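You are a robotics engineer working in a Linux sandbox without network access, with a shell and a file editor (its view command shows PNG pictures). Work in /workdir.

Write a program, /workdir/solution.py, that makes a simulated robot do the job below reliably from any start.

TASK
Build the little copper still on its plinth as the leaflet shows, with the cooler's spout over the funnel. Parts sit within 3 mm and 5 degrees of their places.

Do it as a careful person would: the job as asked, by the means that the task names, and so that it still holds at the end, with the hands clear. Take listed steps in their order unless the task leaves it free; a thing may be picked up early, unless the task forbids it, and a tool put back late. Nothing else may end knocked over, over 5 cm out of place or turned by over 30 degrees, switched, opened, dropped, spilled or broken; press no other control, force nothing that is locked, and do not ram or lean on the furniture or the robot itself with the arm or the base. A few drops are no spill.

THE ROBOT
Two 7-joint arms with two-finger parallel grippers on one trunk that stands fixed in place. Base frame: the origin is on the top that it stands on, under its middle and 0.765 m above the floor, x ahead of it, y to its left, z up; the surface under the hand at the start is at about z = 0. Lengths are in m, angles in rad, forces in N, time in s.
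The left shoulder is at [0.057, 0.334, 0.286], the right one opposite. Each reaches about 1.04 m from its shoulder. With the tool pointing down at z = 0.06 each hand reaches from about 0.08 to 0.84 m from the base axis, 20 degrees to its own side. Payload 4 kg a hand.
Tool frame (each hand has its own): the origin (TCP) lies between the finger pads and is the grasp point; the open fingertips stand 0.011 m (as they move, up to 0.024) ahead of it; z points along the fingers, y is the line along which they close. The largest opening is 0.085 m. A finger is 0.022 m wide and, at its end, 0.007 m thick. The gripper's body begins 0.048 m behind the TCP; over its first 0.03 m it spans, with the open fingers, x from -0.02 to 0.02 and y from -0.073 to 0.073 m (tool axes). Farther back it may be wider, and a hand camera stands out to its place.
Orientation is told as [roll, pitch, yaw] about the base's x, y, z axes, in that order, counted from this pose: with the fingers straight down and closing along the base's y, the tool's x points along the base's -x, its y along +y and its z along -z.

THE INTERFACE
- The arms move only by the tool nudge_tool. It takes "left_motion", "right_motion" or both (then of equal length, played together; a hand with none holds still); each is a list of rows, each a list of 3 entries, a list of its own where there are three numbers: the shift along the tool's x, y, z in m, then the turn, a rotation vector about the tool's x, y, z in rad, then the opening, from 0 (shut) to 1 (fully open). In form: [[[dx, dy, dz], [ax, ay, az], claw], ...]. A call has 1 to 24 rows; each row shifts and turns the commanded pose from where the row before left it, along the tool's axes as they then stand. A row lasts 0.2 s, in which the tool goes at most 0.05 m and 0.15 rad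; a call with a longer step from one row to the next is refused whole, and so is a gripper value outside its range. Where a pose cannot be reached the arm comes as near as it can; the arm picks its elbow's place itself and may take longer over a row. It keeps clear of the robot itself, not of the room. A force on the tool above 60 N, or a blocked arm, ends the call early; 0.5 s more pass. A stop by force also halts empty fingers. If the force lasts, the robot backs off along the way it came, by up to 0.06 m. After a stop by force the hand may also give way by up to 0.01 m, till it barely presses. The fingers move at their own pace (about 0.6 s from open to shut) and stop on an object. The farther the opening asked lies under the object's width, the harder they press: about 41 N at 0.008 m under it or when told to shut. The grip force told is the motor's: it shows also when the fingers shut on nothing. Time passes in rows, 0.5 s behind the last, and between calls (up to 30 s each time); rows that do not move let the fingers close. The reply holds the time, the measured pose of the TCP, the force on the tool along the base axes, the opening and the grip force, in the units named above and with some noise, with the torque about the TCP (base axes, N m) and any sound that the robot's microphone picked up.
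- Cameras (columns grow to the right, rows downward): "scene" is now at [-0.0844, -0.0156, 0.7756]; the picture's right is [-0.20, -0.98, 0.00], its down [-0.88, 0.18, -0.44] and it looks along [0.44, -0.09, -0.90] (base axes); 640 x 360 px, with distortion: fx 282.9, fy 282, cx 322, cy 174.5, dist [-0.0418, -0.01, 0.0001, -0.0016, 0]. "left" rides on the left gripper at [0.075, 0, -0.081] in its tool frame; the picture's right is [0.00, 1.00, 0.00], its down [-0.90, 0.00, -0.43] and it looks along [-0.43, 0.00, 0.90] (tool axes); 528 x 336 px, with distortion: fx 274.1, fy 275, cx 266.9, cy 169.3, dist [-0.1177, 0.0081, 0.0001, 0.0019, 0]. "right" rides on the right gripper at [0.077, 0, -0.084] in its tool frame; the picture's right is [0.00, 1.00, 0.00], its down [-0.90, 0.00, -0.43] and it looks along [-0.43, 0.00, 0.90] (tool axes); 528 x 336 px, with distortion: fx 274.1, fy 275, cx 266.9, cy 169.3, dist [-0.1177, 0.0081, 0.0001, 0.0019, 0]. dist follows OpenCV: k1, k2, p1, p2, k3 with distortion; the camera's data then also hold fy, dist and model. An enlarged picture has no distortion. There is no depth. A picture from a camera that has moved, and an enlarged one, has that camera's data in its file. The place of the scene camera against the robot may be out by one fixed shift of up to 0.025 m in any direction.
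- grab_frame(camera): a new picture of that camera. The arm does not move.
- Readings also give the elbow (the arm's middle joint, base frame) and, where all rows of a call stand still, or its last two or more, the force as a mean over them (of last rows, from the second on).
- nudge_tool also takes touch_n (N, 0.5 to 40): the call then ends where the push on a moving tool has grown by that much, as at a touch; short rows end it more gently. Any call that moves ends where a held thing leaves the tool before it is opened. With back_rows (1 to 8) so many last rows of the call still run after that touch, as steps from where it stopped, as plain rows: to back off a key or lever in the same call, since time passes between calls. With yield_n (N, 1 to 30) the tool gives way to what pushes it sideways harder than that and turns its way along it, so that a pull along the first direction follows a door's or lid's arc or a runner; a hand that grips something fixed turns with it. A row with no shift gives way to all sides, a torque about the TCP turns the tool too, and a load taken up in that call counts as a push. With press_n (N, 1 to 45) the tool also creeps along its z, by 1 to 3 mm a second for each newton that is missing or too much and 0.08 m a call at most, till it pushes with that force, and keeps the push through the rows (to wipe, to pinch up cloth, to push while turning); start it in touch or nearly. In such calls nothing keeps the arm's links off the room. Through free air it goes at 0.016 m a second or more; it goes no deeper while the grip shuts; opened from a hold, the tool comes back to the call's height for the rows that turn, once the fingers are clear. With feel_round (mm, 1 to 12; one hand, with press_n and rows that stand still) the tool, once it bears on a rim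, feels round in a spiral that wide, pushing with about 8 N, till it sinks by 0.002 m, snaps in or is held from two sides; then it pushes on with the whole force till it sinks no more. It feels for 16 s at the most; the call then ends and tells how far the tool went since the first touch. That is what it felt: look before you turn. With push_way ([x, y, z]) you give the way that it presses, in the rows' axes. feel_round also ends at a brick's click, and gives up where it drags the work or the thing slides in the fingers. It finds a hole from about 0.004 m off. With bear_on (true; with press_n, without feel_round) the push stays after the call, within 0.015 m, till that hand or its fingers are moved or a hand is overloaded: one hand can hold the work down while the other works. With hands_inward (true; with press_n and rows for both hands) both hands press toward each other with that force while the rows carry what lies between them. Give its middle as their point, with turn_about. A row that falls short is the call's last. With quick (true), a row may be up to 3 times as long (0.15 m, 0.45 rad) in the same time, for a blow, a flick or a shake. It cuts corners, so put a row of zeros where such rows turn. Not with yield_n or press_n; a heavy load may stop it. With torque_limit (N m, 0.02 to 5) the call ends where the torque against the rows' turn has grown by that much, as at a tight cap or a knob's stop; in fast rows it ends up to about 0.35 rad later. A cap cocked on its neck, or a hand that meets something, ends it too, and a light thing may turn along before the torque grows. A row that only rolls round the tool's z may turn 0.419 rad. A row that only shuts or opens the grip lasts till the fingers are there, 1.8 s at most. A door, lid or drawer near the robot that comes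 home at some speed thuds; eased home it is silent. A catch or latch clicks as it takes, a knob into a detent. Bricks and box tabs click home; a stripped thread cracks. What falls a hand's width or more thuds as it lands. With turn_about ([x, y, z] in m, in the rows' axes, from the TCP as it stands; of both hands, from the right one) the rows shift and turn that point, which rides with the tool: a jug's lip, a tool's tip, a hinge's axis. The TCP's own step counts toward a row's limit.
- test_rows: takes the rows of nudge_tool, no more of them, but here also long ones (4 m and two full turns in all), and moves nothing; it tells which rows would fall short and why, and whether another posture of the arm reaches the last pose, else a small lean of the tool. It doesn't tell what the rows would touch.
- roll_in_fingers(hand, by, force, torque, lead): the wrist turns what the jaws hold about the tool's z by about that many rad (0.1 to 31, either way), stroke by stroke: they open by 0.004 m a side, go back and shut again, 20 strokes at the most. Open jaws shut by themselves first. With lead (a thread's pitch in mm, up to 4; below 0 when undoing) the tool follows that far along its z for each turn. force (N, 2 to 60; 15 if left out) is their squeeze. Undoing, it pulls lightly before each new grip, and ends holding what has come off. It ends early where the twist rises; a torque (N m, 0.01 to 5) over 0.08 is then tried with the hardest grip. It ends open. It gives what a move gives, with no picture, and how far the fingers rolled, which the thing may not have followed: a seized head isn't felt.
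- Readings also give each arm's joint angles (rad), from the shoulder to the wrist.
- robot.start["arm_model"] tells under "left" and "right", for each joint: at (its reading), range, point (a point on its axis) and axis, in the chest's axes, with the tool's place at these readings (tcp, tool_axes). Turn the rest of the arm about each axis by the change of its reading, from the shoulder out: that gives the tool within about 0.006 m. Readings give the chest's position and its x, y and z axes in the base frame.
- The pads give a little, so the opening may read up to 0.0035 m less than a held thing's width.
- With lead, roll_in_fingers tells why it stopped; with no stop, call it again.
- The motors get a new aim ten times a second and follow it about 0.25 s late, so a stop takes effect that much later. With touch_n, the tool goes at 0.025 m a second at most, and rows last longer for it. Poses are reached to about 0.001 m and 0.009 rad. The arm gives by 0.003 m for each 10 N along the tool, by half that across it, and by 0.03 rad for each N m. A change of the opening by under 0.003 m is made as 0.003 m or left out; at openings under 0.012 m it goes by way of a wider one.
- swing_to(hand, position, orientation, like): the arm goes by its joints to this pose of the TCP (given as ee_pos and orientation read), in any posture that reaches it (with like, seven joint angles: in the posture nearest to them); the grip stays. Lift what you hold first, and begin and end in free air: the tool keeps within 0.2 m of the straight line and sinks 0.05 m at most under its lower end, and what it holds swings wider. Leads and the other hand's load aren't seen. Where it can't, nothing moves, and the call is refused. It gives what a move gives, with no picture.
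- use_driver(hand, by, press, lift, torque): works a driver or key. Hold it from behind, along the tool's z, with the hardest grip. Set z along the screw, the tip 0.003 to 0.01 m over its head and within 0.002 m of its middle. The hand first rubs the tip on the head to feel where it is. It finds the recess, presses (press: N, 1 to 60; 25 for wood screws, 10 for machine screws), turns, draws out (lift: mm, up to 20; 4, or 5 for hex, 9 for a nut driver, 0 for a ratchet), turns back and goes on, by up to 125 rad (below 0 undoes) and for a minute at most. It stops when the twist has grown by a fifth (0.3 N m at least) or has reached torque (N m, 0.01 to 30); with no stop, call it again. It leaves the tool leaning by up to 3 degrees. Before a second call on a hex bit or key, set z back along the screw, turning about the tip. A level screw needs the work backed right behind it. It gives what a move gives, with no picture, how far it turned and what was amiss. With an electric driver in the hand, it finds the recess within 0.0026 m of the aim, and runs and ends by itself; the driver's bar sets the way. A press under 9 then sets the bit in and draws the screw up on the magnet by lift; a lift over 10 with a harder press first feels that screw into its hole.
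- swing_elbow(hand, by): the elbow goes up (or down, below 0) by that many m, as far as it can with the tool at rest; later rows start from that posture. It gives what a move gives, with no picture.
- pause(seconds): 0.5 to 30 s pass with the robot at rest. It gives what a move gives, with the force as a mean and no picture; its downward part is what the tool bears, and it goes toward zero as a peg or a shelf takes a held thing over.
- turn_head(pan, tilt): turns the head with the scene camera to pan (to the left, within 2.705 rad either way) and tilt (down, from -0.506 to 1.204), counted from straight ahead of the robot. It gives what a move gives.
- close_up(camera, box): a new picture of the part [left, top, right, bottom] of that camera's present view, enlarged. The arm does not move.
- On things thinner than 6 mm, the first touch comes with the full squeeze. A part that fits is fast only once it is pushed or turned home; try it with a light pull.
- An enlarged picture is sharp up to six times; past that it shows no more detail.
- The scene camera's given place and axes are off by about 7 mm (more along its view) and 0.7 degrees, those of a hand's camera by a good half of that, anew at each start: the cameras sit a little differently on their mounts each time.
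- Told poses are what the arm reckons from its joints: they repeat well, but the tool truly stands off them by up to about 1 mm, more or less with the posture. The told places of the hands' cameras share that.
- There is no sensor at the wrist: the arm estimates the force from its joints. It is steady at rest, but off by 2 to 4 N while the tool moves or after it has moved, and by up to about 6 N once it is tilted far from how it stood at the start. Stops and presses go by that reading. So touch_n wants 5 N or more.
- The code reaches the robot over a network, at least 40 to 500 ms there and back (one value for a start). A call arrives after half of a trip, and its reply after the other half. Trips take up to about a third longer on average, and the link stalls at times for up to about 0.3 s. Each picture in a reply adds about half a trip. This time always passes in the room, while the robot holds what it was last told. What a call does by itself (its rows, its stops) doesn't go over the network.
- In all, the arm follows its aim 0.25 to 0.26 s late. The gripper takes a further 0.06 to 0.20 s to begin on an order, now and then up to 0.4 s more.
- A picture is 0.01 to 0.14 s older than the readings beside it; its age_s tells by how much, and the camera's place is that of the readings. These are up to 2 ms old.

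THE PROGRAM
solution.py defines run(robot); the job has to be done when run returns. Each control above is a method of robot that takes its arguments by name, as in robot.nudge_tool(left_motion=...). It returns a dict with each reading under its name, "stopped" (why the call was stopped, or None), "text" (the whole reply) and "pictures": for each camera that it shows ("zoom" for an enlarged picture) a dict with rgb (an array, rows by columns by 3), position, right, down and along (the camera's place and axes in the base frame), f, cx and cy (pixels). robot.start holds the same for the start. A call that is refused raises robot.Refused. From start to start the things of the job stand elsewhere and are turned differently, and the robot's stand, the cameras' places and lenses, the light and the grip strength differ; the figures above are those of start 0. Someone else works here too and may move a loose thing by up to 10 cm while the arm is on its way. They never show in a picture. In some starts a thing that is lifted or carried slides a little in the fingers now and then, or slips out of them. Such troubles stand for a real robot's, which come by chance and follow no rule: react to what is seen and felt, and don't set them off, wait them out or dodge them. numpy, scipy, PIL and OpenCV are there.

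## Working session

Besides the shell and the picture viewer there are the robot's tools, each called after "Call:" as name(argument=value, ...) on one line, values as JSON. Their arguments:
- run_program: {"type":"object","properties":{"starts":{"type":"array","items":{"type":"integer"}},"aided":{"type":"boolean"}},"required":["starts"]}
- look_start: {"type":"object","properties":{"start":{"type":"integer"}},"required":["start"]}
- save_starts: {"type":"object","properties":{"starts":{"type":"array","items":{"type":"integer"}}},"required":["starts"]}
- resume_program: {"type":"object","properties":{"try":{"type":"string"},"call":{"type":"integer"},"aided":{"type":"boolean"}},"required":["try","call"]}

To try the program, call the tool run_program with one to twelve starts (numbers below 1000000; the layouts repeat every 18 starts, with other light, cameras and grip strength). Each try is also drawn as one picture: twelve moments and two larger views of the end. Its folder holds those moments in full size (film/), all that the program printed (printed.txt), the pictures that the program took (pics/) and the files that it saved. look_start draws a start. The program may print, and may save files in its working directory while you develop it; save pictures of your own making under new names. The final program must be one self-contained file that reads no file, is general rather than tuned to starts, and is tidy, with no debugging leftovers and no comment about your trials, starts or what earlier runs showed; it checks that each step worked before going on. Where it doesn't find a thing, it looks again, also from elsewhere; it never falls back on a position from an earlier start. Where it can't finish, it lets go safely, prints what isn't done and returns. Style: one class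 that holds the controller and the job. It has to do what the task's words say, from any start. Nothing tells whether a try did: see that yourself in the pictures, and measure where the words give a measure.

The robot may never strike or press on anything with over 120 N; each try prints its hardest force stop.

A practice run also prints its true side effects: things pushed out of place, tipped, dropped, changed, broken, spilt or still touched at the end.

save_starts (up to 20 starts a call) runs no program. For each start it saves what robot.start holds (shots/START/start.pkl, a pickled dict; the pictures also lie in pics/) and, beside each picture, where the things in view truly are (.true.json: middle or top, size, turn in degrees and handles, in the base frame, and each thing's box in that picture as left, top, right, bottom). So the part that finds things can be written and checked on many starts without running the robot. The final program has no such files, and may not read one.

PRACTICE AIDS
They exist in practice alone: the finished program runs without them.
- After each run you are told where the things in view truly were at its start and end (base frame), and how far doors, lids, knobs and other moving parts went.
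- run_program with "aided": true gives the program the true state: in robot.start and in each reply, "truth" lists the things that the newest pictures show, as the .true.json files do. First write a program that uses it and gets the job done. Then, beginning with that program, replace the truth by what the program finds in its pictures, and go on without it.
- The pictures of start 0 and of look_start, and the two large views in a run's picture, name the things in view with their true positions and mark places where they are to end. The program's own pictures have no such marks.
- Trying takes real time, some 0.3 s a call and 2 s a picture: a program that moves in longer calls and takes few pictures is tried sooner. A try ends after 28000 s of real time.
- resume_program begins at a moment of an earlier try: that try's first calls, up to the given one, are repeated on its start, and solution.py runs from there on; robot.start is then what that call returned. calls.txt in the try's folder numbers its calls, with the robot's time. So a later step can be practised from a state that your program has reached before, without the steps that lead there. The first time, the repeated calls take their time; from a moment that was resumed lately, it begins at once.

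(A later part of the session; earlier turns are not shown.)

```bash
cd /workdir; wc -l dev/p*.py; cat dev/build.sh; cat dev/p0_head.py dev/p1*.py
```

```text
   88 dev/p0_head.py
  176 dev/p1_bodies.py
  231 dev/p2_fit.py
  120 dev/p3_kit.py
  209 dev/p4_search.py
  116 dev/p5_arm.py
  303 dev/p6_plan.py
  520 dev/p7_job.py
   21 dev/plantest.py
   17 dev/prof.py
 1801 total
#!/bin/sh
# dev/build.sh [dev [share always]]: joins the pieces into solution.py, with the logging tail (and forced drops) if asked
cd /workdir && cat dev/p[0-9]_*.py > solution.py
[ "$1" = dev ] && cat dev/tail.py >> solution.py
[ -n "$2" ] && echo "DROP_SHARE=$2; DROP_ALWAYS='$3'.split()" >> solution.py
python -c "import solution" && wc -l solution.py; rm -rf __pycache__
"""Builds the little copper still on its plinth, in the order of its leaflet.

Every thing is described by a model of its shape. The hand cameras find it by
fitting the model's visible edges to their pictures; the same models serve to
plan grips and paths that touch nothing else. Lengths in the tables are in mm,
all others in m. A pose is a 4 x 4 matrix in the robot's base frame.
"""
from collections import Counter
from contextlib import suppress
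from functools import cache
from itertools import chain, product
from types import SimpleNamespace as Record

import cv2
import numpy as np
from scipy import ndimage
from scipy.spatial import ConvexHull, cKDTree
from scipy.spatial.transform import Rotation

MM = 0.001
DEG = np.pi / 180
UP = np.array([0.0, 0.0, 1.0])


# ---------------------------------------------------------------- geometry

def unit(v):
    return v / np.maximum(np.linalg.norm(v, axis=-1, keepdims=True), 1e-12)


def pose_of(position=(0, 0, 0), turn=(0, 0, 0)):
    """The pose with this position, turned by a rotation vector."""
    pose = np.eye(4)
    pose[:3, :3] = Rotation.from_rotvec(np.array(turn, float)).as_matrix()
    pose[:3, 3] = position
    return pose


def spun(angle):
    return pose_of(turn=UP * angle)


def shifted(pose, by):
    out = pose.copy()
    out[..., :3, 3] += by
    return out


def to_world(pose, points):
    """Points of a pose's frame in the frame above it; poses may be stacked."""
    points = np.asarray(points)
    if pose.ndim == 2:
        return points @ pose[:3, :3].T + pose[:3, 3]
    return points @ np.swapaxes(pose[:, :3, :3], 1, 2) + pose[:, None, :3, 3]


def to_local(pose, points):
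    return (points - pose[:3, 3]) @ pose[:3, :3]


def twisted(pose, twist, pivot):
    """The pose shifted by twist[:3] and turned by twist[3:] about a point."""
    return pose_of(pivot + twist[:3], twist[3:]) @ shifted(pose, -pivot)


def turn_between(a, b):
    """The rotation vector that takes pose a's axes to pose b's."""
    return Rotation.from_matrix(b[:3, :3] @ a[:3, :3].T).as_rotvec()


def angle_between(u, v):
    return np.arccos(np.clip(np.sum(unit(u) * unit(v), axis=-1), -1, 1))


def heading(pose):
    return np.arctan2(pose[1, 0], pose[0, 0])


def wrapped(angle):
    return (angle + np.pi) % (2 * np.pi) - np.pi


def resampled(line, step):
    """Evenly spaced points along a polyline."""
    run = np.r_[0, np.cumsum(np.linalg.norm(np.diff(line, axis=0), axis=1))]
    at = np.linspace(0, run[-1], max(2, int(np.ceil(run[-1] / step)) + 1))
    return np.stack([np.interp(at, run, c) for c in line.T], axis=1)


# ------------------------------------------------------------------ bodies
# A body gives its signed distance from points, the edges that it shows to an
# eye (points with tangents), and points on its surface.

EDGE_STEP = 1.5 * MM
CREASE = 39 * DEG


def table_distance(table, low, cell, points):
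    """Looks distances up in a grid, and extends it beyond its border."""
    at = (points - low) / cell
    inside = np.clip(at, 0, np.array(table.shape) - 1)
    near = table[tuple(np.moveaxis((inside + 0.5).astype(np.intp), -1, 0))]
    at -= inside
    beyond = np.einsum("...i,...i", at, at) * cell ** 2
    return np.where(beyond > 0, np.sqrt(near ** 2 + beyond), near)


def lathe(outline, at=(0, 0, 0), marks=()):
    """A turned body. The outline (radius, height) runs outward along the
    bottom, up the outside and back; marks are corners where the colour changes."""
    corner, at = np.array(outline, float) * MM, np.array(at, float) * MM
    side = np.roll(corner, -1, axis=0) - corner
    after = unit(np.c_[side[:, 1], -side[:, 0]])
    before = np.roll(after, 1, axis=0)
    bend = np.arctan2(before[:, 0] * after[:, 1] - before[:, 1] * after[:, 0],
                      np.sum(before * after, axis=1))
    sharp = np.abs(bend) > CREASE
    sharp[list(marks)] = True

    counts = np.ceil(2 * np.pi * corner[:, 0] / EDGE_STEP).astype(int)
    ring = np.repeat(np.arange(len(corner)), counts)
    angle = np.concatenate([np.arange(n) * 2 * np.pi / max(n, 1) for n in counts])
    radial = np.c_[np.cos(angle), np.sin(angle), 0 * angle]
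    circles = radial * corner[ring, :1] + UP * corner[ring, 1:]

    counts = np.round(np.linalg.norm(side, axis=1) / EDGE_STEP).astype(int) * (after[:, 0] > 0.05)
    wall = np.repeat(np.arange(len(corner)), counts)
    share = np.concatenate([(np.arange(n) + 0.5) / max(n, 1) for n in counts])
    flank = corner[wall] + side[wall] * share[:, None]

    cell, low = 0.25 * MM, np.array([0, corner[:, 1].min() - 0.04])
    size = np.ceil((corner.max(axis=0) + 0.04 - low) / cell).astype(int)
    solid = np.zeros(size, np.uint8)
    cv2.fillPoly(solid, [np.round((corner - low)[:, ::-1] / cell).astype(np.int32)], 1)
    table = cell * np.where(solid, 1 - ndimage.distance_transform_edt(solid),
                            ndimage.distance_transform_edt(1 - solid)).astype(np.float32)

    def distance(points):
        p = points - at
        return table_distance(table, low, cell, np.stack([np.hypot(p[..., 0], p[..., 1]), p[..., 2]], -1))

    def edges(eye):
        eye = eye - at
        sight = np.c_[radial @ eye - corner[ring, 0], eye[2] - corner[ring, 1]]
        faces = [np.sum(sight * n[ring], axis=1) > 0 for n in (before, after)]
        shown = np.where(bend[ring] > 0, (faces[0] != faces[1]) | (sharp[ring] & faces[0]),
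                         sharp[ring] & faces[0] & faces[1])
        points, tangents = [circles[shown]], [np.cross(UP, radial[shown])]
        n = after[wall]
        graze = (n[:, 0] * flank[:, 0] - n[:, 1] * (eye[2] - flank[:, 1])) / (n[:, 0] * np.hypot(*eye[:2]) + 1e-9)
        shown = np.abs(graze) < 1
        for sign in (-1, 1):
            a = np.arctan2(eye[1], eye[0]) + sign * np.arccos(graze[shown])
            out = np.c_[np.cos(a), np.sin(a), 0 * a]
            points.append(out * flank[shown, :1] + UP * flank[shown, 1:])
            tangents.append(UP * n[shown, :1] - out * n[shown, 1:])
        return np.vstack(points) + at, np.vstack(tangents)

    line = np.vstack([corner, resampled(corner, 5 * MM)])
    skin = [[r * np.cos(a), r * np.sin(a), z] for r, z in line
            for a in np.linspace(0, 2 * np.pi, 4 * int(1 + r / (3.5 * MM)), endpoint=False)]
    return Record(distance=distance, edges=edges, skin=np.array(skin) + at)


def bezier(*controls):
    """Points on the Bezier curve of these control points."""
    points, share = np.array(controls, float)[:, None], np.linspace(0, 1, 33)[:, None]
    while len(points) > 1:
        points = points[:-1] * (1 - share) + points[1:] * share
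    return points[0]


def tube(course, radius):
    """A round tube along a polyline."""
    centre, radius = resampled(np.array(course, float) * MM, EDGE_STEP), radius * MM
    along = unit(np.gradient(centre, axis=0))

    cell, low = 1.0 * MM, centre.min(axis=0) - 0.018
    size = np.ceil((centre.max(axis=0) + 0.018 - low) / cell).astype(int)
    grid = low + cell * np.moveaxis(np.indices(size), 0, -1)
    table = np.array([cKDTree(centre).query(sheet)[0] - radius + 0.3 * cell for sheet in grid], np.float32)

    def edges(eye):
        sight = unit(eye - centre)
        shown = np.abs(np.sum(sight * along, axis=1)) < 0.9
        across = radius * unit(np.cross(along, sight))[shown]
        return np.vstack([centre[shown] + across, centre[shown] - across]), np.vstack([along[shown]] * 2)

    a = unit(np.cross(along, [0.1, 1.0, 0.1]))
    b = np.cross(along, a)
    skin = np.vstack([(centre + radius * way)[::4] for way in (a, -a, b, -b)])
    return Record(distance=lambda points: table_distance(table, low, cell, points), edges=edges, skin=skin)


def block(low, high, step=4, shows_edges=True):
    """A box; it shows the edges of its top, and its skin has this spacing."""
    low, high = np.array(low, float) * MM, np.array(high, float) * MM
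    (x0, y0, _), (x1, y1, z) = low, high
    corner = np.array([[x0, y0, z], [x1, y0, z], [x1, y1, z], [x0, y1, z], [x0, y0, z]])
    sides = [resampled(corner[i:i + 2], step * MM)[1:-1] for i in range(4)] if shows_edges else [np.zeros((0, 3))]
    points = np.vstack(sides)
    tangents = np.vstack([np.zeros_like(s) + unit(corner[i + 1] - corner[i]) for i, s in enumerate(sides)])

    def distance(p):
        out = np.maximum(low - p, p - high)
        far = np.maximum(out, 0)
        return np.sqrt(np.einsum("...i,...i", far, far)) + np.minimum(out.max(axis=-1), 0)

    ticks = [np.linspace(a, b, 2 + int((b - a) / (step * MM))) for a, b in zip(low, high)]
    grid = np.stack(np.meshgrid(*ticks), -1).reshape(-1, 3)
    return Record(distance=distance, edges=lambda eye: (points, tangents), skin=grid[distance(grid) > -1e-6])


def placed(body, pose):
    """A body put at a pose in its thing's frame."""
    def edges(eye):
        points, tangents = body.edges(to_local(pose, eye))
        return to_world(pose, points), tangents @ pose[:3, :3].T

    return Record(distance=lambda points: body.distance(to_local(pose, points)), edges=edges, skin=to_world(pose, body.skin))


def shape_of(*bodies, **traits):
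    """Bodies joined into the shape of one thing."""
    skin = np.vstack([b.skin for b in bodies])
    low, high = skin.min(axis=0), skin.max(axis=0)
    centre = (low + high) / 2
    traits = {"round": len(bodies) == 1, "templates": {}, "grips": [], "grip_frames": [np.eye(4)] * 2, "slack": 3.5 * MM, "telltale": None, **traits}
    return Record(bodies=bodies, skin=skin, low=low, high=high, centre=centre,
                  reach=np.linalg.norm(skin - centre, axis=1).max(), **traits)


def posed(shape, axes, centre):
    """The pose that gives a shape these axes and this centre."""
    return np.vstack([np.c_[axes, centre - axes @ shape.centre], [0, 0, 0, 1]])


def distance_to(shape, points):
    return np.min([body.distance(points) for body in shape.bodies], axis=0)


def hidden_by(shape, pose, points, eye, step, depth):
    """Which points the shape hides from the eye, by more than this depth."""
    points, eye = to_local(pose, points), to_local(pose, eye)
    sight = unit(eye - points) + 1e-9
    walls = (shape.low + depth - points) / sight, (shape.high - depth - points) / sight
    first = np.maximum(np.minimum(*walls).max(axis=1), step)
    last = np.minimum(np.maximum(*walls).min(axis=1), np.linalg.norm(eye - points, axis=1))
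    near = np.flatnonzero(last > first)
    hidden = np.zeros(len(points), bool)
    if len(near):
        count = int((last - first)[near].max() / step) + 2
        way = np.linspace(first[near], last[near], count, axis=1)
        probes = points[near, None] + way[..., None] * sight[near, None]
        hidden[near] = distance_to(shape, probes).min(axis=1) < -depth
    return hidden


def visible_edges(shape, eye):
    """The edge points and tangents that an eye in the shape's frame sees."""
    points, tangents = (np.vstack(x) for x in zip(*[body.edges(eye) for body in shape.bodies]))
    shown = ~hidden_by(shape, np.eye(4), points, eye, 1.0 * MM, 0.2 * MM)
    return points[shown], tangents[shown]
```

```bash
cd /workdir; cat dev/p2*.py dev/p3*.py
```

```text
# ------------------------------------------------------------ model fitting
# A view is a picture with its camera's pose (x right, y down, z along), the
# products of its colour gradients, and the things that may hide others in it.

EDGE_CONTRAST = 0.012
POINTS_ALIKE = 8
MAX_ZOOM = 2.2
FLOORS = (0, 8 * MM, 22 * MM)  # the table, a tray's mat, the plinth
MOUNT_SPREAD = [4 * MM, 4 * MM, 8 * MM, 0.007, 0.007, 0.007]
ARM_SPREAD = [0.4 * MM] * 3 + [0.001] * 3


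def camera_pose(picture):
    axes = Rotation.from_matrix(np.array([picture["right"], picture["down"], picture["along"]]).T)
    return pose_of(picture["position"], axes.as_rotvec())


def zoom_box(lens, camera, points):
    """The box of a camera's picture that holds these points, in the picture's own proportions."""
    size = np.array(lens["rgb"].shape[1::-1])
    local = to_local(camera, points)
    flat = np.clip(local[:, :2] / np.maximum(local[:, 2:], 0.02), -1.2, 1.2)
    square = np.sum(flat ** 2, axis=1, keepdims=True)
    pixels = lens["f"] * flat * (1 + lens["dist"][0] * square + lens["dist"][1] * square ** 2) + [lens["cx"], lens["cy"]]
    low, high = np.clip(pixels.min(axis=0) - 12, 0, size), np.clip(pixels.max(axis=0) + 12, 0, size)
    half = size / 2 * max(*((high - low) / size), 1 / MAX_ZOOM)
    middle = np.clip((low + high) / 2, half, size - half)
    return np.round(np.r_[middle - half, middle + half]).astype(int).tolist()


def view_of(picture, camera, **more):
    rgb = cv2.GaussianBlur(picture["rgb"].astype(np.float32), (0, 0), 0.7)
    gx, gy = (cv2.Scharr(rgb, cv2.CV_32F, *way) / 32 for way in ((1, 0), (0, 1)))
    light = cv2.GaussianBlur(rgb.mean(axis=2), (0, 0), 5) + 40
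    tensor = np.dstack([(a * b).mean(axis=2) for a, b in ((gx, gx), (gx, gy), (gy, gy))]) / light[..., None] ** 2
    more = {"blockers": [], "response": None, **more}
    return Record(rgb=picture["rgb"], tensor=tensor, camera=camera, f=picture["f"],
                  middle=np.array([picture["cx"], picture["cy"]]), size=np.array(rgb.shape[1::-1]), **more)


def project(view, points):
    """Pixels and depths of points in a view."""
    p = to_local(view.camera, points)
    depth = np.maximum(p[..., 2], 1e-3)
    return view.f * p[..., :2] / depth[..., None] + view.middle, depth


def in_frame(view, pixels, border=3):
    return np.all((pixels > border) & (pixels < view.size - 1 - border), axis=-1)


def expected_edges(view, shape, pose, others=()):
    """The shape's edge points that the view should show, with their tangents."""
    eye = view.camera[:3, 3]
    pixel, depth = project(view, to_world(pose, shape.centre))
    if depth < 0.03 or not in_frame(view, pixel, -view.f * shape.reach / depth):
        return np.zeros((0, 3)), np.zeros((0, 3))
    points, tangents = visible_edges(shape, to_local(pose, eye))
    points, tangents = to_world(pose, points), tangents @ pose[:3, :3].T
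    shown = in_frame(view, project(view, points)[0])
    sight = to_world(pose, shape.centre) - eye
    for other, where, depth in [*view.blockers, *((s, p, 0.4 * MM) for s, p in others)]:
        offset = to_world(where, other.centre) - eye
        offset -= sight * min(offset @ sight / (sight @ sight), 1)
        if offset @ offset < (shape.reach + other.reach) ** 2:
            shown[shown] = ~hidden_by(other, where, points[shown], eye, 2.5 * MM, depth)
    return points[shown], tangents[shown]


def edge_evidence(view, points, tangents, reach):
    """Searches the picture across each expected edge, this far either way.

    Gives the offsets (m) and strengths (0 to 1) of the edges met, how a shift
    of the point moves it across its edge, and the size of a pixel there."""
    pixels, depth = project(view, points)
    along = unit(project(view, points + 1e-4 * tangents)[0] - pixels)
    across = np.c_[-along[:, 1], along[:, 0]]
    scale = depth / view.f
    half = int(reach / np.median(scale)) + 4
    ticks = np.arange(-half, half + 1)
    where = (pixels[:, None] + ticks[:, None] * across[:, None]).astype(np.float32)
    xx, xy, yy = np.moveaxis(cv2.remap(view.tensor, where, None, cv2.INTER_CUBIC), -1, 0)
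    nx, ny = across[:, :1], across[:, 1:]
    square = np.maximum(xx * nx * nx + 2 * xy * nx * ny + yy * ny * ny, 0)
    slope = np.sqrt(square)
    left, right = np.roll(slope, 1, axis=1), np.roll(slope, -1, axis=1)
    peak = (slope > left) & (slope >= right) & (square > 0.8 * (xx + yy))
    peak[:, [0, -1]] = False
    sharp = slope - ndimage.grey_opening(slope, size=(1, 9))
    strength = peak * sharp ** 2 / (sharp ** 2 + EDGE_CONTRAST ** 2)
    offset = (ticks + peak * 0.5 * (right - left) / np.maximum(2 * slope - left - right, 1e-9)) * scale[:, None]
    best = np.argsort(-strength, axis=1)[:, :6]
    slant = -np.sum(across * (pixels - view.middle), axis=1) / view.f
    normal = np.c_[across, slant] @ view.camera[:3, :3].T
    return np.take_along_axis(offset, best, 1), np.take_along_axis(strength, best, 1), normal, scale


def gather_evidence(views, shape, pose, others, reach):
    """The edge evidence of all views, or None if they show too little of the shape."""
    found = []
    for view in views:
        points, tangents = expected_edges(view, shape, pose, others)
        if len(points) > 5:
            found.append((*edge_evidence(view, points, tangents, reach), points))
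    if not found:
        return None
    offset, strength, normal, scale, points = (np.concatenate(x) for x in zip(*found))
    pivot = to_world(pose, shape.centre)
    arm = np.cross(points - pivot, normal)
    if shape.telltale:  # its spin is read from that piece alone
        arm -= np.outer(arm @ pose[:3, 2], pose[:3, 2])
    return Record(offset=offset, strength=strength, scale=scale, pivot=pivot, lever=np.c_[normal, arm])


def nearest_edges(evidence, moved, tolerance):
    """For each point, the offset and the weight of the edge that suits it best."""
    spread = np.maximum(tolerance, 0.7 * evidence.scale)[:, None]
    weight = evidence.strength * np.exp(-0.5 * ((evidence.offset - moved[:, None]) / spread) ** 2)
    best = weight.argmax(axis=1)[:, None]
    return np.take_along_axis(evidence.offset, best, 1)[:, 0], weight.max(axis=1)


def search_twist(evidence, spread, reach):
    """The twist that lays most of the expected edges on real ones, by sampling."""
    rng = np.random.default_rng(0)
    use = rng.permutation(len(evidence.scale))[:500]
    ticks = np.linspace(-reach, reach, 81)
    gap = ticks[:, None] - evidence.offset[use, None]
    lever, rows = evidence.lever[use] * 40 / reach, np.arange(len(use)) * 81
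    best = np.zeros((1, 6))
    for shrink in (1.0, 0.5, 0.25, 0.12):
        tolerance = np.maximum(0.2 * reach * shrink, 0.7 * evidence.scale[use])[:, None, None]
        field = (evidence.strength[use, None] * np.exp(-0.5 * (gap / tolerance) ** 2)).max(axis=2)
        field[:, [0, -1]] = 0
        tries = np.vstack([best, rng.choice(best, 800) + rng.normal(size=(800, 6)) * spread * shrink])
        cells = np.clip(tries @ lever.T + 40.5, 0, 80).astype(np.intp)
        best = tries[np.argsort(-field.ravel()[cells + rows].sum(axis=1))[:12]]
    return best[0]


def fit_pose(views, shape, pose, shift, turn, others=(), rounds=2):
    """Fits a pose that is good to about this shift (m) and turn (rad) to the views.

    The result's support is the share of the expected edges that was found."""
    spread = np.r_[np.ones(3) * shift, np.ones(3) * turn]
    prior, done = np.diag(1 / spread ** 2), np.zeros(6)
    for step in range(rounds + 2):
        searching = step < rounds
        scope = spread * 0.4 ** step
        reach = max(searching * (2 * scope[:3].max() + scope[3:].max() * shape.reach), 1.2 * MM)
        evidence = gather_evidence(views, shape, pose, others, reach)
        if evidence is None:
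            return Record(pose=pose, support=0.0, count=0)
        twist = search_twist(evidence, scope, reach) if searching else np.zeros(6)
        for tolerance in (0.4 * MM, 0.3 * MM, 0.2 * MM, 0.2 * MM):
            offset, weight = nearest_edges(evidence, evidence.lever @ twist, tolerance)
            weighted = evidence.lever.T * weight / (POINTS_ALIKE * np.maximum(evidence.scale, 0.3 * MM) ** 2)
            information = weighted @ evidence.lever
            twist = np.linalg.solve(information + prior, weighted @ offset - prior @ done)
        pose, done = twisted(pose, twist, evidence.pivot), done + twist
    weight = nearest_edges(evidence, evidence.lever @ twist, 0.3 * MM)[1]
    return Record(pose=pose, support=weight.mean(), count=len(weight), covariance=np.linalg.inv(information + prior))


def fit_resting(views, shape, pose, shift, turn, others):
    """Fits a loose part. It is taken to rest on the floor that it is close to,
    and to stand upright if that suits the views as well."""
    def on_floor(pose, tilt):
        lowest = to_world(pose, shape.skin)[:, 2].min()
        floor = min(FLOORS, key=lambda z: abs(z - lowest))
        sink = (lowest - floor) * (abs(lowest - floor) < 3.5 * MM)
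        sight = views[-1].camera[:3, 3] - to_world(pose, shape.centre)
        pose = shifted(pose, -sink * (sight / sight[2] if len(views) == 1 else UP))
        return fit_pose(views, shape, pose, [1.2 * MM, 1.2 * MM, 0.05 * MM if sink else 1.2 * MM], [tilt, tilt, 0.03], others)

    fit = on_floor(fit_pose(views, shape, pose, shift, turn, others).pose, 0.02)
    if angle_between(fit.pose[:3, 2], UP) > 35 * DEG:
        return fit
    top = np.r_[shape.centre[:2], 0.8 * shape.high[2]]
    upright = on_floor(pose_of(to_world(fit.pose, top), UP * heading(fit.pose)) @ pose_of(-top), 0.001)
    return upright if upright.support > fit.support - (0.1 if angle_between(pose[:3, 2], UP) < 0.5 * DEG else 0.03) else fit


def fit_held(view, shape, pose):
    """Fits a held part's pose in the tool's frame. One picture says little about
    its distance, so that is mostly kept, unless the part has slid in the fingers."""
    to_tool = np.linalg.inv(view.tool)
    blockers = [(other, to_tool @ where, depth) for other, where, depth in view.fingers]
    view = Record(**{**vars(view), "camera": to_tool @ view.camera, "blockers": blockers})
    fit = fit_pose([view], shape, pose, np.array([1.2, 0.6, 0.8]) * MM, [0.01, 0.025, 0.01])
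    slid = fit_pose([view], shape, pose, np.array([4, 1, 6]) * MM, [0.03, 0.15, 0.06], rounds=3)
    rise = (to_world(slid.pose, shape.centre) - to_world(pose, shape.centre)) @ to_tool[:3, 2]
    if slid.support > fit.support + (0.06 if rise < 1 * MM else 0.2):
        return slid
    centre = to_world(fit.pose, shape.centre)
    sight = unit(centre - view.camera[:3, 3])
    gap = (centre - to_world(pose, shape.centre)) @ sight
    fit.pose = shifted(fit.pose, -sight * np.clip(0.7 * gap, -MM, MM))
    return fit


def calibrate(views, shape, pose):
    """Finds how far each camera sits off its told mount, from the views of a shape
    that stands level on the table. Turns the views' cameras to suit, and gives
    the corrections and the shape's pose."""
    corrections = {view.hand: np.eye(4) for view in views}
    hands = list(corrections)
    prior = np.diag(np.r_[0.02, 0.02, 0.2 * MM, 0.001, 0.001, 0.1, MOUNT_SPREAD * len(hands)] ** -2.0)
    done = np.zeros(len(prior))
    for shift, turn, rounds in ((6 * MM, 0.02, 3), (2 * MM, 0.01, 1)):
        pivot, terms = to_world(pose, shape.centre), []
        for view in views:
            fit = fit_pose([view], shape, pose, shift, turn, rounds=rounds)
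            if fit.support > 0.45 and fit.count > 300:
                axes, eye, first = view.camera[:3, :3], view.camera[:3, 3], 6 + 6 * hands.index(view.hand)
                slope = np.eye(6, len(prior))
                slope[:, first:first + 6] = -np.block([[axes, np.cross(axes.T, pivot - eye).T], [0 * axes, axes]])
                gap = np.r_[to_world(fit.pose, shape.centre) - pivot, turn_between(pose, fit.pose)]
                terms.append((slope, gap, np.linalg.inv(fit.covariance + np.diag(np.square(ARM_SPREAD)))))
        trust = np.ones(len(terms))
        for _ in range(6):
            step = np.linalg.solve(prior + sum(t * a.T @ w @ a for t, (a, b, w) in zip(trust, terms)),
                                   sum(t * a.T @ w @ b for t, (a, b, w) in zip(trust, terms)) - prior @ done)
            trust = [1 / (1 + (a @ step - b) @ w @ (a @ step - b) / 12) for a, b, w in terms]
        pose, done = twisted(pose, step[:6], pivot), done + step
        for hand, twist in zip(hands, step[6:].reshape(-1, 2, 3)):
            corrections[hand] = corrections[hand] @ pose_of(*twist)
            for view in views:
                view.camera = view.camera @ pose_of(*twist * (view.hand == hand))
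    return corrections, pose, sum(trust)

# ----------------------------------------------------------------- the kit
# A part's frame has its origin under its middle and z up, as it stands in the
# still. grips lists the cylinders (foot, top, radius) that the pads may hold,
# and slack is how far its height in the fingers may be off.

def turned_part(outline, grips, marks=()):
    return shape_of(lathe(outline, marks=marks), grips=grips)


def coil_shape():
    angle = np.linspace(0, 10 * np.pi, 81)
    helix = np.c_[22 * np.cos(angle), 22 * np.sin(angle), 3.3 + 8.8 * angle / (2 * np.pi)]
    link = [(22, 0, 46.7), (14.2, 9.5, 51.8), (0, 0, 51)]
    socket = lathe([(0, 50), (3.8, 50), (9.6, 59.5), (9.6, 74), (7.5, 74), (5.7, 71), (5.7, 60), (0, 60)])
    return shape_of(socket, tube([*helix, *link[1:]], 2.6), grips=[(60, 74, 9.6), (8, 44, 24.6)],
                    telltale=shape_of(tube(link, 2.4)))


def tub_shape():
    body = lathe([(0, 0), (20, 0), (21.5, 2), (21.5, 7), (29, 7), (29, 67), (26.5, 67), (26.2, 65.5), (26.2, 11), (0, 11)])
    spout = tube(bezier((0, -29, 21.5), (0, -46, 18), (0, -62, 17), (0, -58, 2)), 2.6)
    return shape_of(body, spout, grips=[(30, 67, 29)], telltale=shape_of(spout))


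def pipe_shape():
    low_end = lathe([(0, 0), (3.8, 0), (5, 2), (5, 11), (8.5, 11), (8.5, 18), (5.8, 18), (5.8, 22), (0, 22)], at=(70, 0, 0))
    high_end = lathe([(0, 52), (3.8, 52), (5, 54), (5, 63), (8.5, 63), (8.5, 68.5), (8.1, 68.5), (8.1, 83), (5.1, 83),
                      (3.6, 80.5), (3.6, 69), (0, 69)], at=(-70, 0, 0))
    bow = tube(bezier((70, 0, 16), (68.3, 0, 60.5), (-8.3, 0, 92), (-62, 0, 72.5)), 5.7)
    frames = [pose_of((x * MM, 0, z * MM), (0, slope * DEG, 0)) for x, z, slope in ((-8, 76.3, 99), (62.6, 38.5, -32))]
    return shape_of(low_end, high_end, bow, grips=[(-11, 11, 5.7), (-7, 7, 5.7)], grip_frames=frames, slack=6 * MM)


def plinth_shape(outlined):
    rings = [lathe([(r, 0), (r + 4.5, 0), (r + 4.5, 4), (r + 3.45, 6.3), (r + 0.9, 6.3), (r, 4.5)], at=(x, y, 22))
             for r, x, y in ((20.5, -65, 21), (18.5, 75, 21), (18.5, 75, -37))]
    return shape_of(*rings, block((-130, -70, 0), (130, 70, 22), 1.5 if outlined else 10, shows_edges=outlined))


def tray_shape(*bushes):
    """A tray with its mat and its bushes (x, y, bore, radius, height)."""
    return shape_of(block((-140, -110, -20), (140, 110, 7.9), 6), block((-132, -102, 0), (132, 102, 8), 6),
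                    *[lathe([(bore, 0), (radius, 0), (radius, height), (bore + 1.5, height), (bore, height - 2)], at=(x, y, 8))
                      for x, y, bore, radius, height in bushes])


SHAPES = {
    "lamp": turned_part([(0, 0), (18.5, 0), (20, 2), (20, 18), (16, 22), (9, 22), (7.5, 19.7), (7.5, 11.5), (0, 11.5)],
                        [(7, 18, 20)]),
    "flask": turned_part([(0, 0), (16.5, 0), (18, 2), (18, 30), (9.5, 37.5), (9.5, 50), (7.5, 50), (5.5, 47), (5.5, 37.5),
                          (0, 37.5)], [(12, 30, 18), (38, 50, 9.5)]),
    "wick": turned_part([(0, 0), (5.5, 0), (7, 2), (7, 10), (12, 10), (12, 19), (3, 21), (3, 28), (2, 29), (0, 29)],
                        [(10, 19, 12)]),
    "funnel": turned_part([(0, 0), (4, 0), (5, 2), (5, 12), (9, 12), (16, 20), (16, 29), (14.4, 29), (14.4, 23), (12.5, 20),
                           (0, 14)], [(20, 29, 16), (2, 12, 5)]),
    "stove": turned_part([(26.5, 0), (29, 0), (29, 53), (26.5, 53), (25.5, 51.5), (25.5, 1.5)], [(20, 53, 29)]),
    "pedestal": turned_part([(0, 0), (16.5, 0), (18, 2), (18, 12), (11, 17), (11, 60), (26, 68), (26, 73), (26, 80), (23, 80),
                             (22, 78.5), (22, 72.5), (0, 72.5)], [(68, 80, 26), (20, 58, 11)], marks=[7]),
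    "boiler": turned_part([(0, 0), (23.5, 0), (25, 2), (25, 7), (33, 7), (41.5, 17), (45, 27), (45.6, 30), (45, 33), (42, 44),
                           (36.5, 50), (29, 57.5), (23, 57.5), (23, 73), (21.6, 75), (19.7, 75), (19.7, 55), (30, 45),
                           (0, 45)], [(58, 73, 23), (0.5, 7, 25)]),
    "tub": tub_shape(),
    "seal": turned_part([(24.5, 0), (28, 0), (28, 9), (24.5, 9), (23.5, 7.5), (23.5, 1.5)], [(0, 9, 28)]),
    "coil": coil_shape(),
    "column": turned_part([(24.5, 0), (27, 0), (27, 46), (24.5, 46), (23.5, 44.5), (23.5, 1.5)], [(16, 46, 27)]),
    "basket": turned_part([(0, 0), (21, 0), (22.5, 2.3), (22.5, 24.8), (21, 24.8), (21, 24.4), (6, 24.4), (6, 49), (4, 51),
                           (0, 51)], [(36, 49, 6), (3, 24, 22.5)]),
    "head": turned_part([(19.3, 0), (21.7, 0), (23, 2), (23, 7), (26, 7), (29, 12), (29, 21), (28.5, 25), (23, 33.5),
                         (14.5, 40.5), (9.6, 46), (9.6, 59), (7.7, 59), (5.7, 56), (5.7, 45), (25, 24), (19.3, 7)],
                        [(46, 59, 9.6), (12, 22, 29)], marks=[10]),
    "pipe": pipe_shape(),
    "thermometer": turned_part([(0, 0), (2, 0), (3, 2), (3, 13), (12, 13), (13, 14), (13, 23), (0, 23)], [(14, 23, 13), (2, 13, 3)]),
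    "plinth": plinth_shape(outlined=False),
    "boiler tray": tray_shape((-110, -4, 7.5, 12, 10), (-35, -2, 3.5, 8, 13)),
    "cooler tray": tray_shape((-110, 6, 5.5, 10, 12), (115, 70, 5.5, 10, 63), (115, -70, 5.5, 10, 11)),
    "leaflet": shape_of(placed(block((0, -210, -4), (302, 210, 0), 10), pose_of((0, 0, 4.5 * MM), (0, -60 * DEG, 0))),
                        block((5, -210, 0), (190, 210, 4), 30, shows_edges=False)),
}
COLOURS = {
    "lamp": (140, 97, 58), "flask": (90, 90, 138), "wick": (180, 168, 166), "funnel": (192, 170, 158),
    "stove": (62, 52, 50), "pedestal": (126, 79, 55), "boiler": (152, 71, 43), "tub": (125, 46, 26),
    "seal": (190, 180, 173), "coil": (113, 94, 83), "column": (88, 45, 33), "basket": (118, 100, 133),
    "head": (139, 67, 46), "pipe": (144, 86, 51), "thermometer": (172, 162, 160),
}
OUTLINED_PLINTH = plinth_shape(outlined=True)
PLINTH_REGION = np.array([0.15, -0.25]), np.array([0.45, 0.25])
REVERSIBLE = ("stove", "seal", "column")
RESTING_TILTS = {  # degrees at which a part can be left on the table; from some it then sinks onto its side or face
    **dict.fromkeys(COLOURS, (0, 90, 180)), "wick": (0, 58, 90, 135), "funnel": (59, 90, 110), "pedestal": (0, 83, 180),
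    "boiler": (0, 123), "seal": (0, 45), "basket": (0, 90, 124), "head": (0, 119, 180), "pipe": (90, -90),
    "thermometer": (52, 90, 102),
}
PIPE_STAND = pose_of((115 * MM, 0, 8 * MM), UP * -90 * DEG)  # in the bushes of the cooler tray
FURNITURE = {  # where to look for its centre
    "boiler tray": ((0.2, 0.08), (0.42, 0.46)),
    "cooler tray": ((0.2, -0.46), (0.42, -0.08)),
    "leaflet": ((0.46, -0.22), (0.7, 0.22)),
}

# The parts in the leaflet's order: how far each slides in, then the things that
# take it, each with a point of its own and the point of the part that meets it.
FOOT = (0, 0, 0)
SEATS = {
    "lamp": (7, ("plinth", (-65, 21, 22), FOOT)),
    "flask": (7, ("plinth", (75, -37, 22), FOOT)),
    "wick": (10, ("lamp", (0, 0, 22), (0, 0, 10))),
    "funnel": (12, ("flask", (0, 0, 50), (0, 0, 12))),
    "stove": (41, ("plinth", (-65, 21, 22), FOOT)),
    "pedestal": (7, ("plinth", (75, 21, 22), FOOT)),
    "boiler": (7, ("stove", (0, 0, 53), (0, 0, 7))),
    "tub": (7, ("pedestal", (0, 0, 80), (0, 0, 7))),
    "seal": (18, ("boiler", (0, 0, 57.5), FOOT)),
    "coil": (57, ("tub", (0, 0, 11), FOOT)),
    "column": (9, ("boiler", (0, 0, 66.5), FOOT)),
    "basket": (38, ("column", (0, 0, 8.5), FOOT)),
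    "head": (7, ("column", (0, 0, 46), (0, 0, 7))),
    "pipe": (11, ("head", (0, 0, 59), (-70, 0, 63)), ("coil", (0, 0, 74), (70, 0, 11))),
    "thermometer": (13, ("pipe", (-70, 0, 83), (0, 0, 13))),
}
```

```bash
cd /workdir; cat dev/p4*.py
```

```text
# ------------------------------------------------------------------ search
# Templates of a shape's edges are slid over the pictures, each laid onto one
# level plane, a tile of the table at a time.

CELL, TILE = 2 * MM, 16
TABLE = np.array([0.04, -0.54]), np.array([0.62, 0.54])
WHOLE_TABLE = np.array([-0.06, -0.56]), np.array([0.7, 0.56])
BINS, TEMPLATE_POINTS, SIGHT_STEP = 8, 72, 10 * DEG
PLAUSIBLE = 0.33
STAGES = (False, 5 * MM), (True, 5 * MM), (True, 24 * MM)  # whether fallen, and on what height


def edge_response(view):
    """For each pixel and direction, how much more (in percent) than by chance an edge runs close by."""
    if view.response is None:
        xx, xy, yy = np.moveaxis(view.tensor, -1, 0)
        angle, slope = 0.5 * np.arctan2(2 * xy, xx - yy), np.sqrt(0.5 * (xx + yy + np.hypot(xx - yy, 2 * xy)))
        rows, columns = np.indices(slope.shape, np.float32)
        beside = [cv2.remap(slope, columns + k * np.cos(angle), rows + k * np.sin(angle), cv2.INTER_LINEAR) for k in (-1, 1)]
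        strength = (slope >= np.maximum(*beside)) * slope ** 2 / (slope ** 2 + (2 * EDGE_CONTRAST) ** 2)
        layers = []
        for k in range(BINS):
            match = strength * np.sin(angle - k * np.pi / BINS).astype(np.float32) ** 16
            near = cv2.GaussianBlur(cv2.dilate(match, np.ones((3, 3))), (0, 0), 1.0)
            layers.append(near - cv2.blur(near, (31, 31)))
        view.response = np.round(100 * np.array(layers)).astype(np.int8)
    return view.response


def templates(shape, eyes):
    """Samples of the shape's edges (point, tangent) for eyes given from its centre."""
    def template(polar, azimuth):
        if (polar, azimuth) not in shape.templates:
            if shape.round and azimuth:
                found = template(polar, 0) @ spun(azimuth * SIGHT_STEP)[:3, :3].T
            else:
                sight = Rotation.from_euler("yz", [polar * SIGHT_STEP + 0.01, azimuth * SIGHT_STEP]).apply(UP)
                found = np.stack(visible_edges(shape, shape.centre + 0.35 * sight), axis=1)
                found = np.resize(np.random.default_rng(0).permutation(found), (TEMPLATE_POINTS, 2, 3)).copy()
            shape.templates[polar, azimuth] = found
        return shape.templates[polar, azimuth]

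    steps = np.c_[angle_between(eyes, UP), np.arctan2(eyes[:, 1], eyes[:, 0]) % (2 * np.pi)] / SIGHT_STEP
    return np.array([template(*key) for key in np.round(steps).astype(int).tolist()])


def tilted(tilts):
    """Orientations with these tilts (degrees) toward all sides."""
    angles = [(tilt, way) for tilt in tilts for way in np.linspace(0, 360, 1 + int(26 * np.sin(tilt * DEG)), endpoint=False)]
    return Rotation.from_euler("yz", angles, degrees=True).as_matrix()


def turned(yaws, pitches=(0,), rolls=(0,)):
    """Orientations with all these angles (degrees)."""
    return Rotation.from_euler("xyz", list(product(rolls, pitches, yaws)), degrees=True).as_matrix()


def likely_turns(name, fallen):
    if name == "pipe":
        return turned(range(0, 360, 8), (-12, 0, 12), (-90, -65, 65, 90)) if fallen else turned(range(0, 360, 5))
    return tilted(range(0, 91 if name in REVERSIBLE else 181, 15) if fallen else (0, 13, 26))


def laid_flat(view, origin, size):
    """A view's edge response, laid onto a level grid of cells that begins at the origin."""
    axes = view.camera[:3, :3].T @ np.c_[[0, CELL, 0], [CELL, 0, 0], origin - view.camera[:3, 3]]
    warp = np.vstack([view.f * axes[:2] + np.outer(view.middle, axes[2]), axes[2]])
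    return np.array([cv2.warpPerspective(layer, warp, size[::-1].tolist(), flags=cv2.WARP_INVERSE_MAP | cv2.INTER_LINEAR)
                     for layer in edge_response(view).astype(np.int16)], np.int8)


def search(views, shape, turns, floor, low, high, slack=2):
    """Likely poses of a shape that rests on a floor in one of these orientations,
    the best first. Each picture may disagree by slack cells."""
    heights = floor - ((shape.skin - shape.centre) @ turns[:, 2].T).min(axis=0)
    plane, span, border = heights.mean(), TILE + 2 * slack, int(shape.reach / CELL) + 50
    tiles = np.ceil((high - low) / (CELL * TILE)).astype(int)
    origin, size = low - CELL * (border + slack), tiles * TILE + 2 * border + span
    windows = [np.lib.stride_tricks.sliding_window_view(laid_flat(view, np.r_[origin, plane], size), (span, span), axis=(1, 2))
               for view in views]
    found = []
    for tile in np.ndindex(*tiles):
        middle = low + CELL * (TILE * np.array(tile) + (TILE - 1) / 2)
        centres = np.c_[np.tile(middle, (len(turns), 1)), heights]
        total, count = np.zeros((len(turns), TILE, TILE)), np.full(len(turns), TEMPLATE_POINTS)
        for view, window in zip(views, windows):
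            eye, (pixel, depth) = view.camera[:3, 3], project(view, np.r_[middle, plane])
            if not in_frame(view, pixel, -0.7 * view.f * shape.reach / depth):
                continue
            edges = templates(shape, np.einsum("nij,ni->nj", turns, eye - centres))
            points = (edges[:, :, 0] - shape.centre) @ turns.transpose(0, 2, 1) + centres[:, None]
            seen = project(view, points)[0]
            along = project(view, points + 1e-4 * edges[:, :, 1] @ turns.transpose(0, 2, 1))[0] - seen
            layer = np.round(np.arctan2(along[..., 1], along[..., 0]) * BINS / np.pi).astype(int) % BINS
            ground = eye[:2] + (points[..., :2] - eye[:2]) * (eye[2] - plane) / np.maximum(eye[2] - points[..., 2:], 0.01)
            at = np.clip(np.round((ground - origin) / CELL - (span - 1) / 2).astype(int), 0, size - span)
            score = window[layer, at[..., 0], at[..., 1]].sum(axis=1, dtype=np.int16)
            loose = cv2.dilate(score.reshape(-1, span), np.ones((2 * slack + 1,) * 2)).reshape(score.shape)
            total += (0.8 * loose + 0.2 * score)[:, slack:slack + TILE, slack:slack + TILE]
            count += in_frame(view, seen).sum(axis=1)
        score = total.max(axis=(1, 2)) / (100 * count)
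        for k in np.argsort(-score)[:max(3, 60 // tiles.prod())]:
            place = low + CELL * (TILE * np.array(tile) + np.unravel_index(total[k].argmax(), (TILE, TILE)))
            found.append(Record(pose=posed(shape, turns[k], np.r_[place, heights[k]]), score=score[k]))
    return sorted(found, key=lambda f: -f.score)


def distinct(shape, guesses, count):
    """The first few guesses that differ in place or in direction."""
    kept = []
    for guess in guesses:
        if all(np.linalg.norm(to_world(guess.pose, shape.centre) - to_world(k.pose, shape.centre)) > 0.012
               or angle_between(guess.pose[:3, 2], k.pose[:3, 2]) > 18 * DEG for k in kept):
            kept.append(guess)
        if len(kept) == count or guess.score < 0.6 * guesses[0].score:
            break
    return kept


def strike_out(views, shape, pose):
    """Keeps later searches off the edges that a known thing accounts for."""
    for view in views:
        mask = np.zeros(view.size[::-1], np.uint8)
        pixels, depth = project(view, to_world(pose, shape.skin) if shape.grips else expected_edges(view, shape, pose)[0])
        shown = in_frame(view, pixels, -10)
        for pixel, radius in zip(pixels[shown].astype(int).tolist(), 3.5 * MM * view.f / depth[shown]):
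            cv2.circle(mask, pixel, int(min(radius, 20) + 1), 1, -1)
        edge_response(view)[:, mask > 0] = 0


def best_yaw(views, shape, pose, others=()):
    """The pose spun about its own axis to where its telltale piece is seen, and how clearly."""
    def support(yaw):
        spin = pose @ spun(yaw)
        evidence = gather_evidence(views, shape.telltale, spin, [(shape, spin), *others], 2 * MM)
        return np.sum(nearest_edges(evidence, 0 * evidence.scale, 0.7 * MM)[1] - 0.35) if evidence else 0

    yaws = np.arange(0, 360, 4) * DEG
    supports = np.array([support(yaw) for yaw in yaws])
    rival = max(supports[np.abs(wrapped(yaws - yaws[supports.argmax()])) > 15 * DEG].max(), 0)
    yaws = yaws[supports.argmax()] + np.arange(-6, 6.1, 0.25) * DEG
    supports = ndimage.gaussian_filter1d([support(yaw) for yaw in yaws], 3)
    return pose @ spun(yaws[supports.argmax()]), supports.max() - rival


def colour_gap(views, name, pose):
    """How far the hue seen at a pose is from the part's own."""
    shape, seen = SHAPES[name], [COLOURS[name]]
    for view in views:
        points = to_world(pose, shape.skin[::3])
        points = points[in_frame(view, project(view, points)[0])]
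        points = points[~hidden_by(shape, pose, points, view.camera[:3, 3], 1.5 * MM, 0.2 * MM)]
        seen.extend(view.rgb[tuple(np.round(project(view, points)[0][:, ::-1]).astype(int).T)])
    ratio = np.log((np.median(seen, axis=0) + 3) / np.add(COLOURS[name], 3))
    return np.linalg.norm(ratio - ratio[1])


def plausibility(views, name, fit, known):
    """A fit's support, lessened if it has the wrong colour, floats, sinks in, takes
    another part's place or is mostly hidden."""
    points = to_world(fit.pose, SHAPES[name].skin)
    distances = [(shape, distance_to(shape, to_local(pose, points))) for shape, pose in known]
    gap = min([points[:, 2].min()] + [d.min() for _, d in distances])
    taken = max([0] + [np.mean(d < 1.5 * MM) for shape, d in distances if shape.grips])
    shown = fit.count / (1 + sum(len(expected_edges(view, SHAPES[name], fit.pose)[0]) for view in views))
    return (fit.support - 0.4 * max(colour_gap(views, name, fit.pose) - 0.2, 0)
            - 0.03 * max(gap / MM - 2, 3 * (-gap / MM - 2.5), 0) - 2 * max(taken - 0.08, 0) - max(0.5 - shown, 0))


def candidates(views, name, fallen, floor, region, others):
    """Fits of the places where the views may show a loose part."""
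    shape = SHAPES[name]
    guesses = distinct(shape, search(views, shape, likely_turns(name, fallen), floor, *region), 5)
    return [fit_pose(views, shape, guess.pose, 3 * MM, 0.15, others) for guess in guesses]


def around(point, reach):
    return point[:2] - reach, point[:2] + reach


def identify(views, names, known, refuted, region, stages=STAGES):
    """The fits of those of the named loose parts that the views show in a region.
    A place counts for less where a close look has refuted the part before."""
    def rated(name, fit):
        doubts = sum(alike(SHAPES[name], fit.pose, pose, 0.03, np.inf) for pose in refuted[name])
        return Record(name=name, fit=fit, score=plausibility(views, name, fit, others) - 0.1 * doubts)

    found, others = {}, [(SHAPES[name], pose) for name, pose in known.items()]
    for view in views:
        view.response = None
    for name, pose in known.items():
        if "tray" not in name:
            strike_out(views, SHAPES[name], pose)
    for fallen, floor in stages:
        pool = [rated(name, fit) for name in names if name not in found for fit in candidates(views, name, fallen, floor, region, others)]
        for best in sorted(pool, key=lambda c: -c.score):
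            name, shape = best.name, SHAPES[best.name]
            if name in found or (best := rated(name, best.fit)).score < PLAUSIBLE - 0.05:
                continue
            if shape.round and (shape.reach < 25 * MM or best.score < 0.45):
                lowest, spot = to_world(best.fit.pose, shape.skin)[:, 2].min(), around(to_world(best.fit.pose, shape.centre), 15 * MM)
                best = max([best] + [rated(name, fit) for fit in candidates(views, name, True, lowest, spot, others)], key=lambda c: c.score)
            if best.score > PLAUSIBLE:
                pose = best_yaw(views, shape, best.fit.pose, others)[0] if shape.telltale else best.fit.pose
                found[name] = Record(pose=fit_resting(views, shape, pose, 1.5 * MM, 0.05, others).pose, score=best.score)
                others.append((shape, found[name].pose))
                strike_out(views, shape, found[name].pose)
    return found
```

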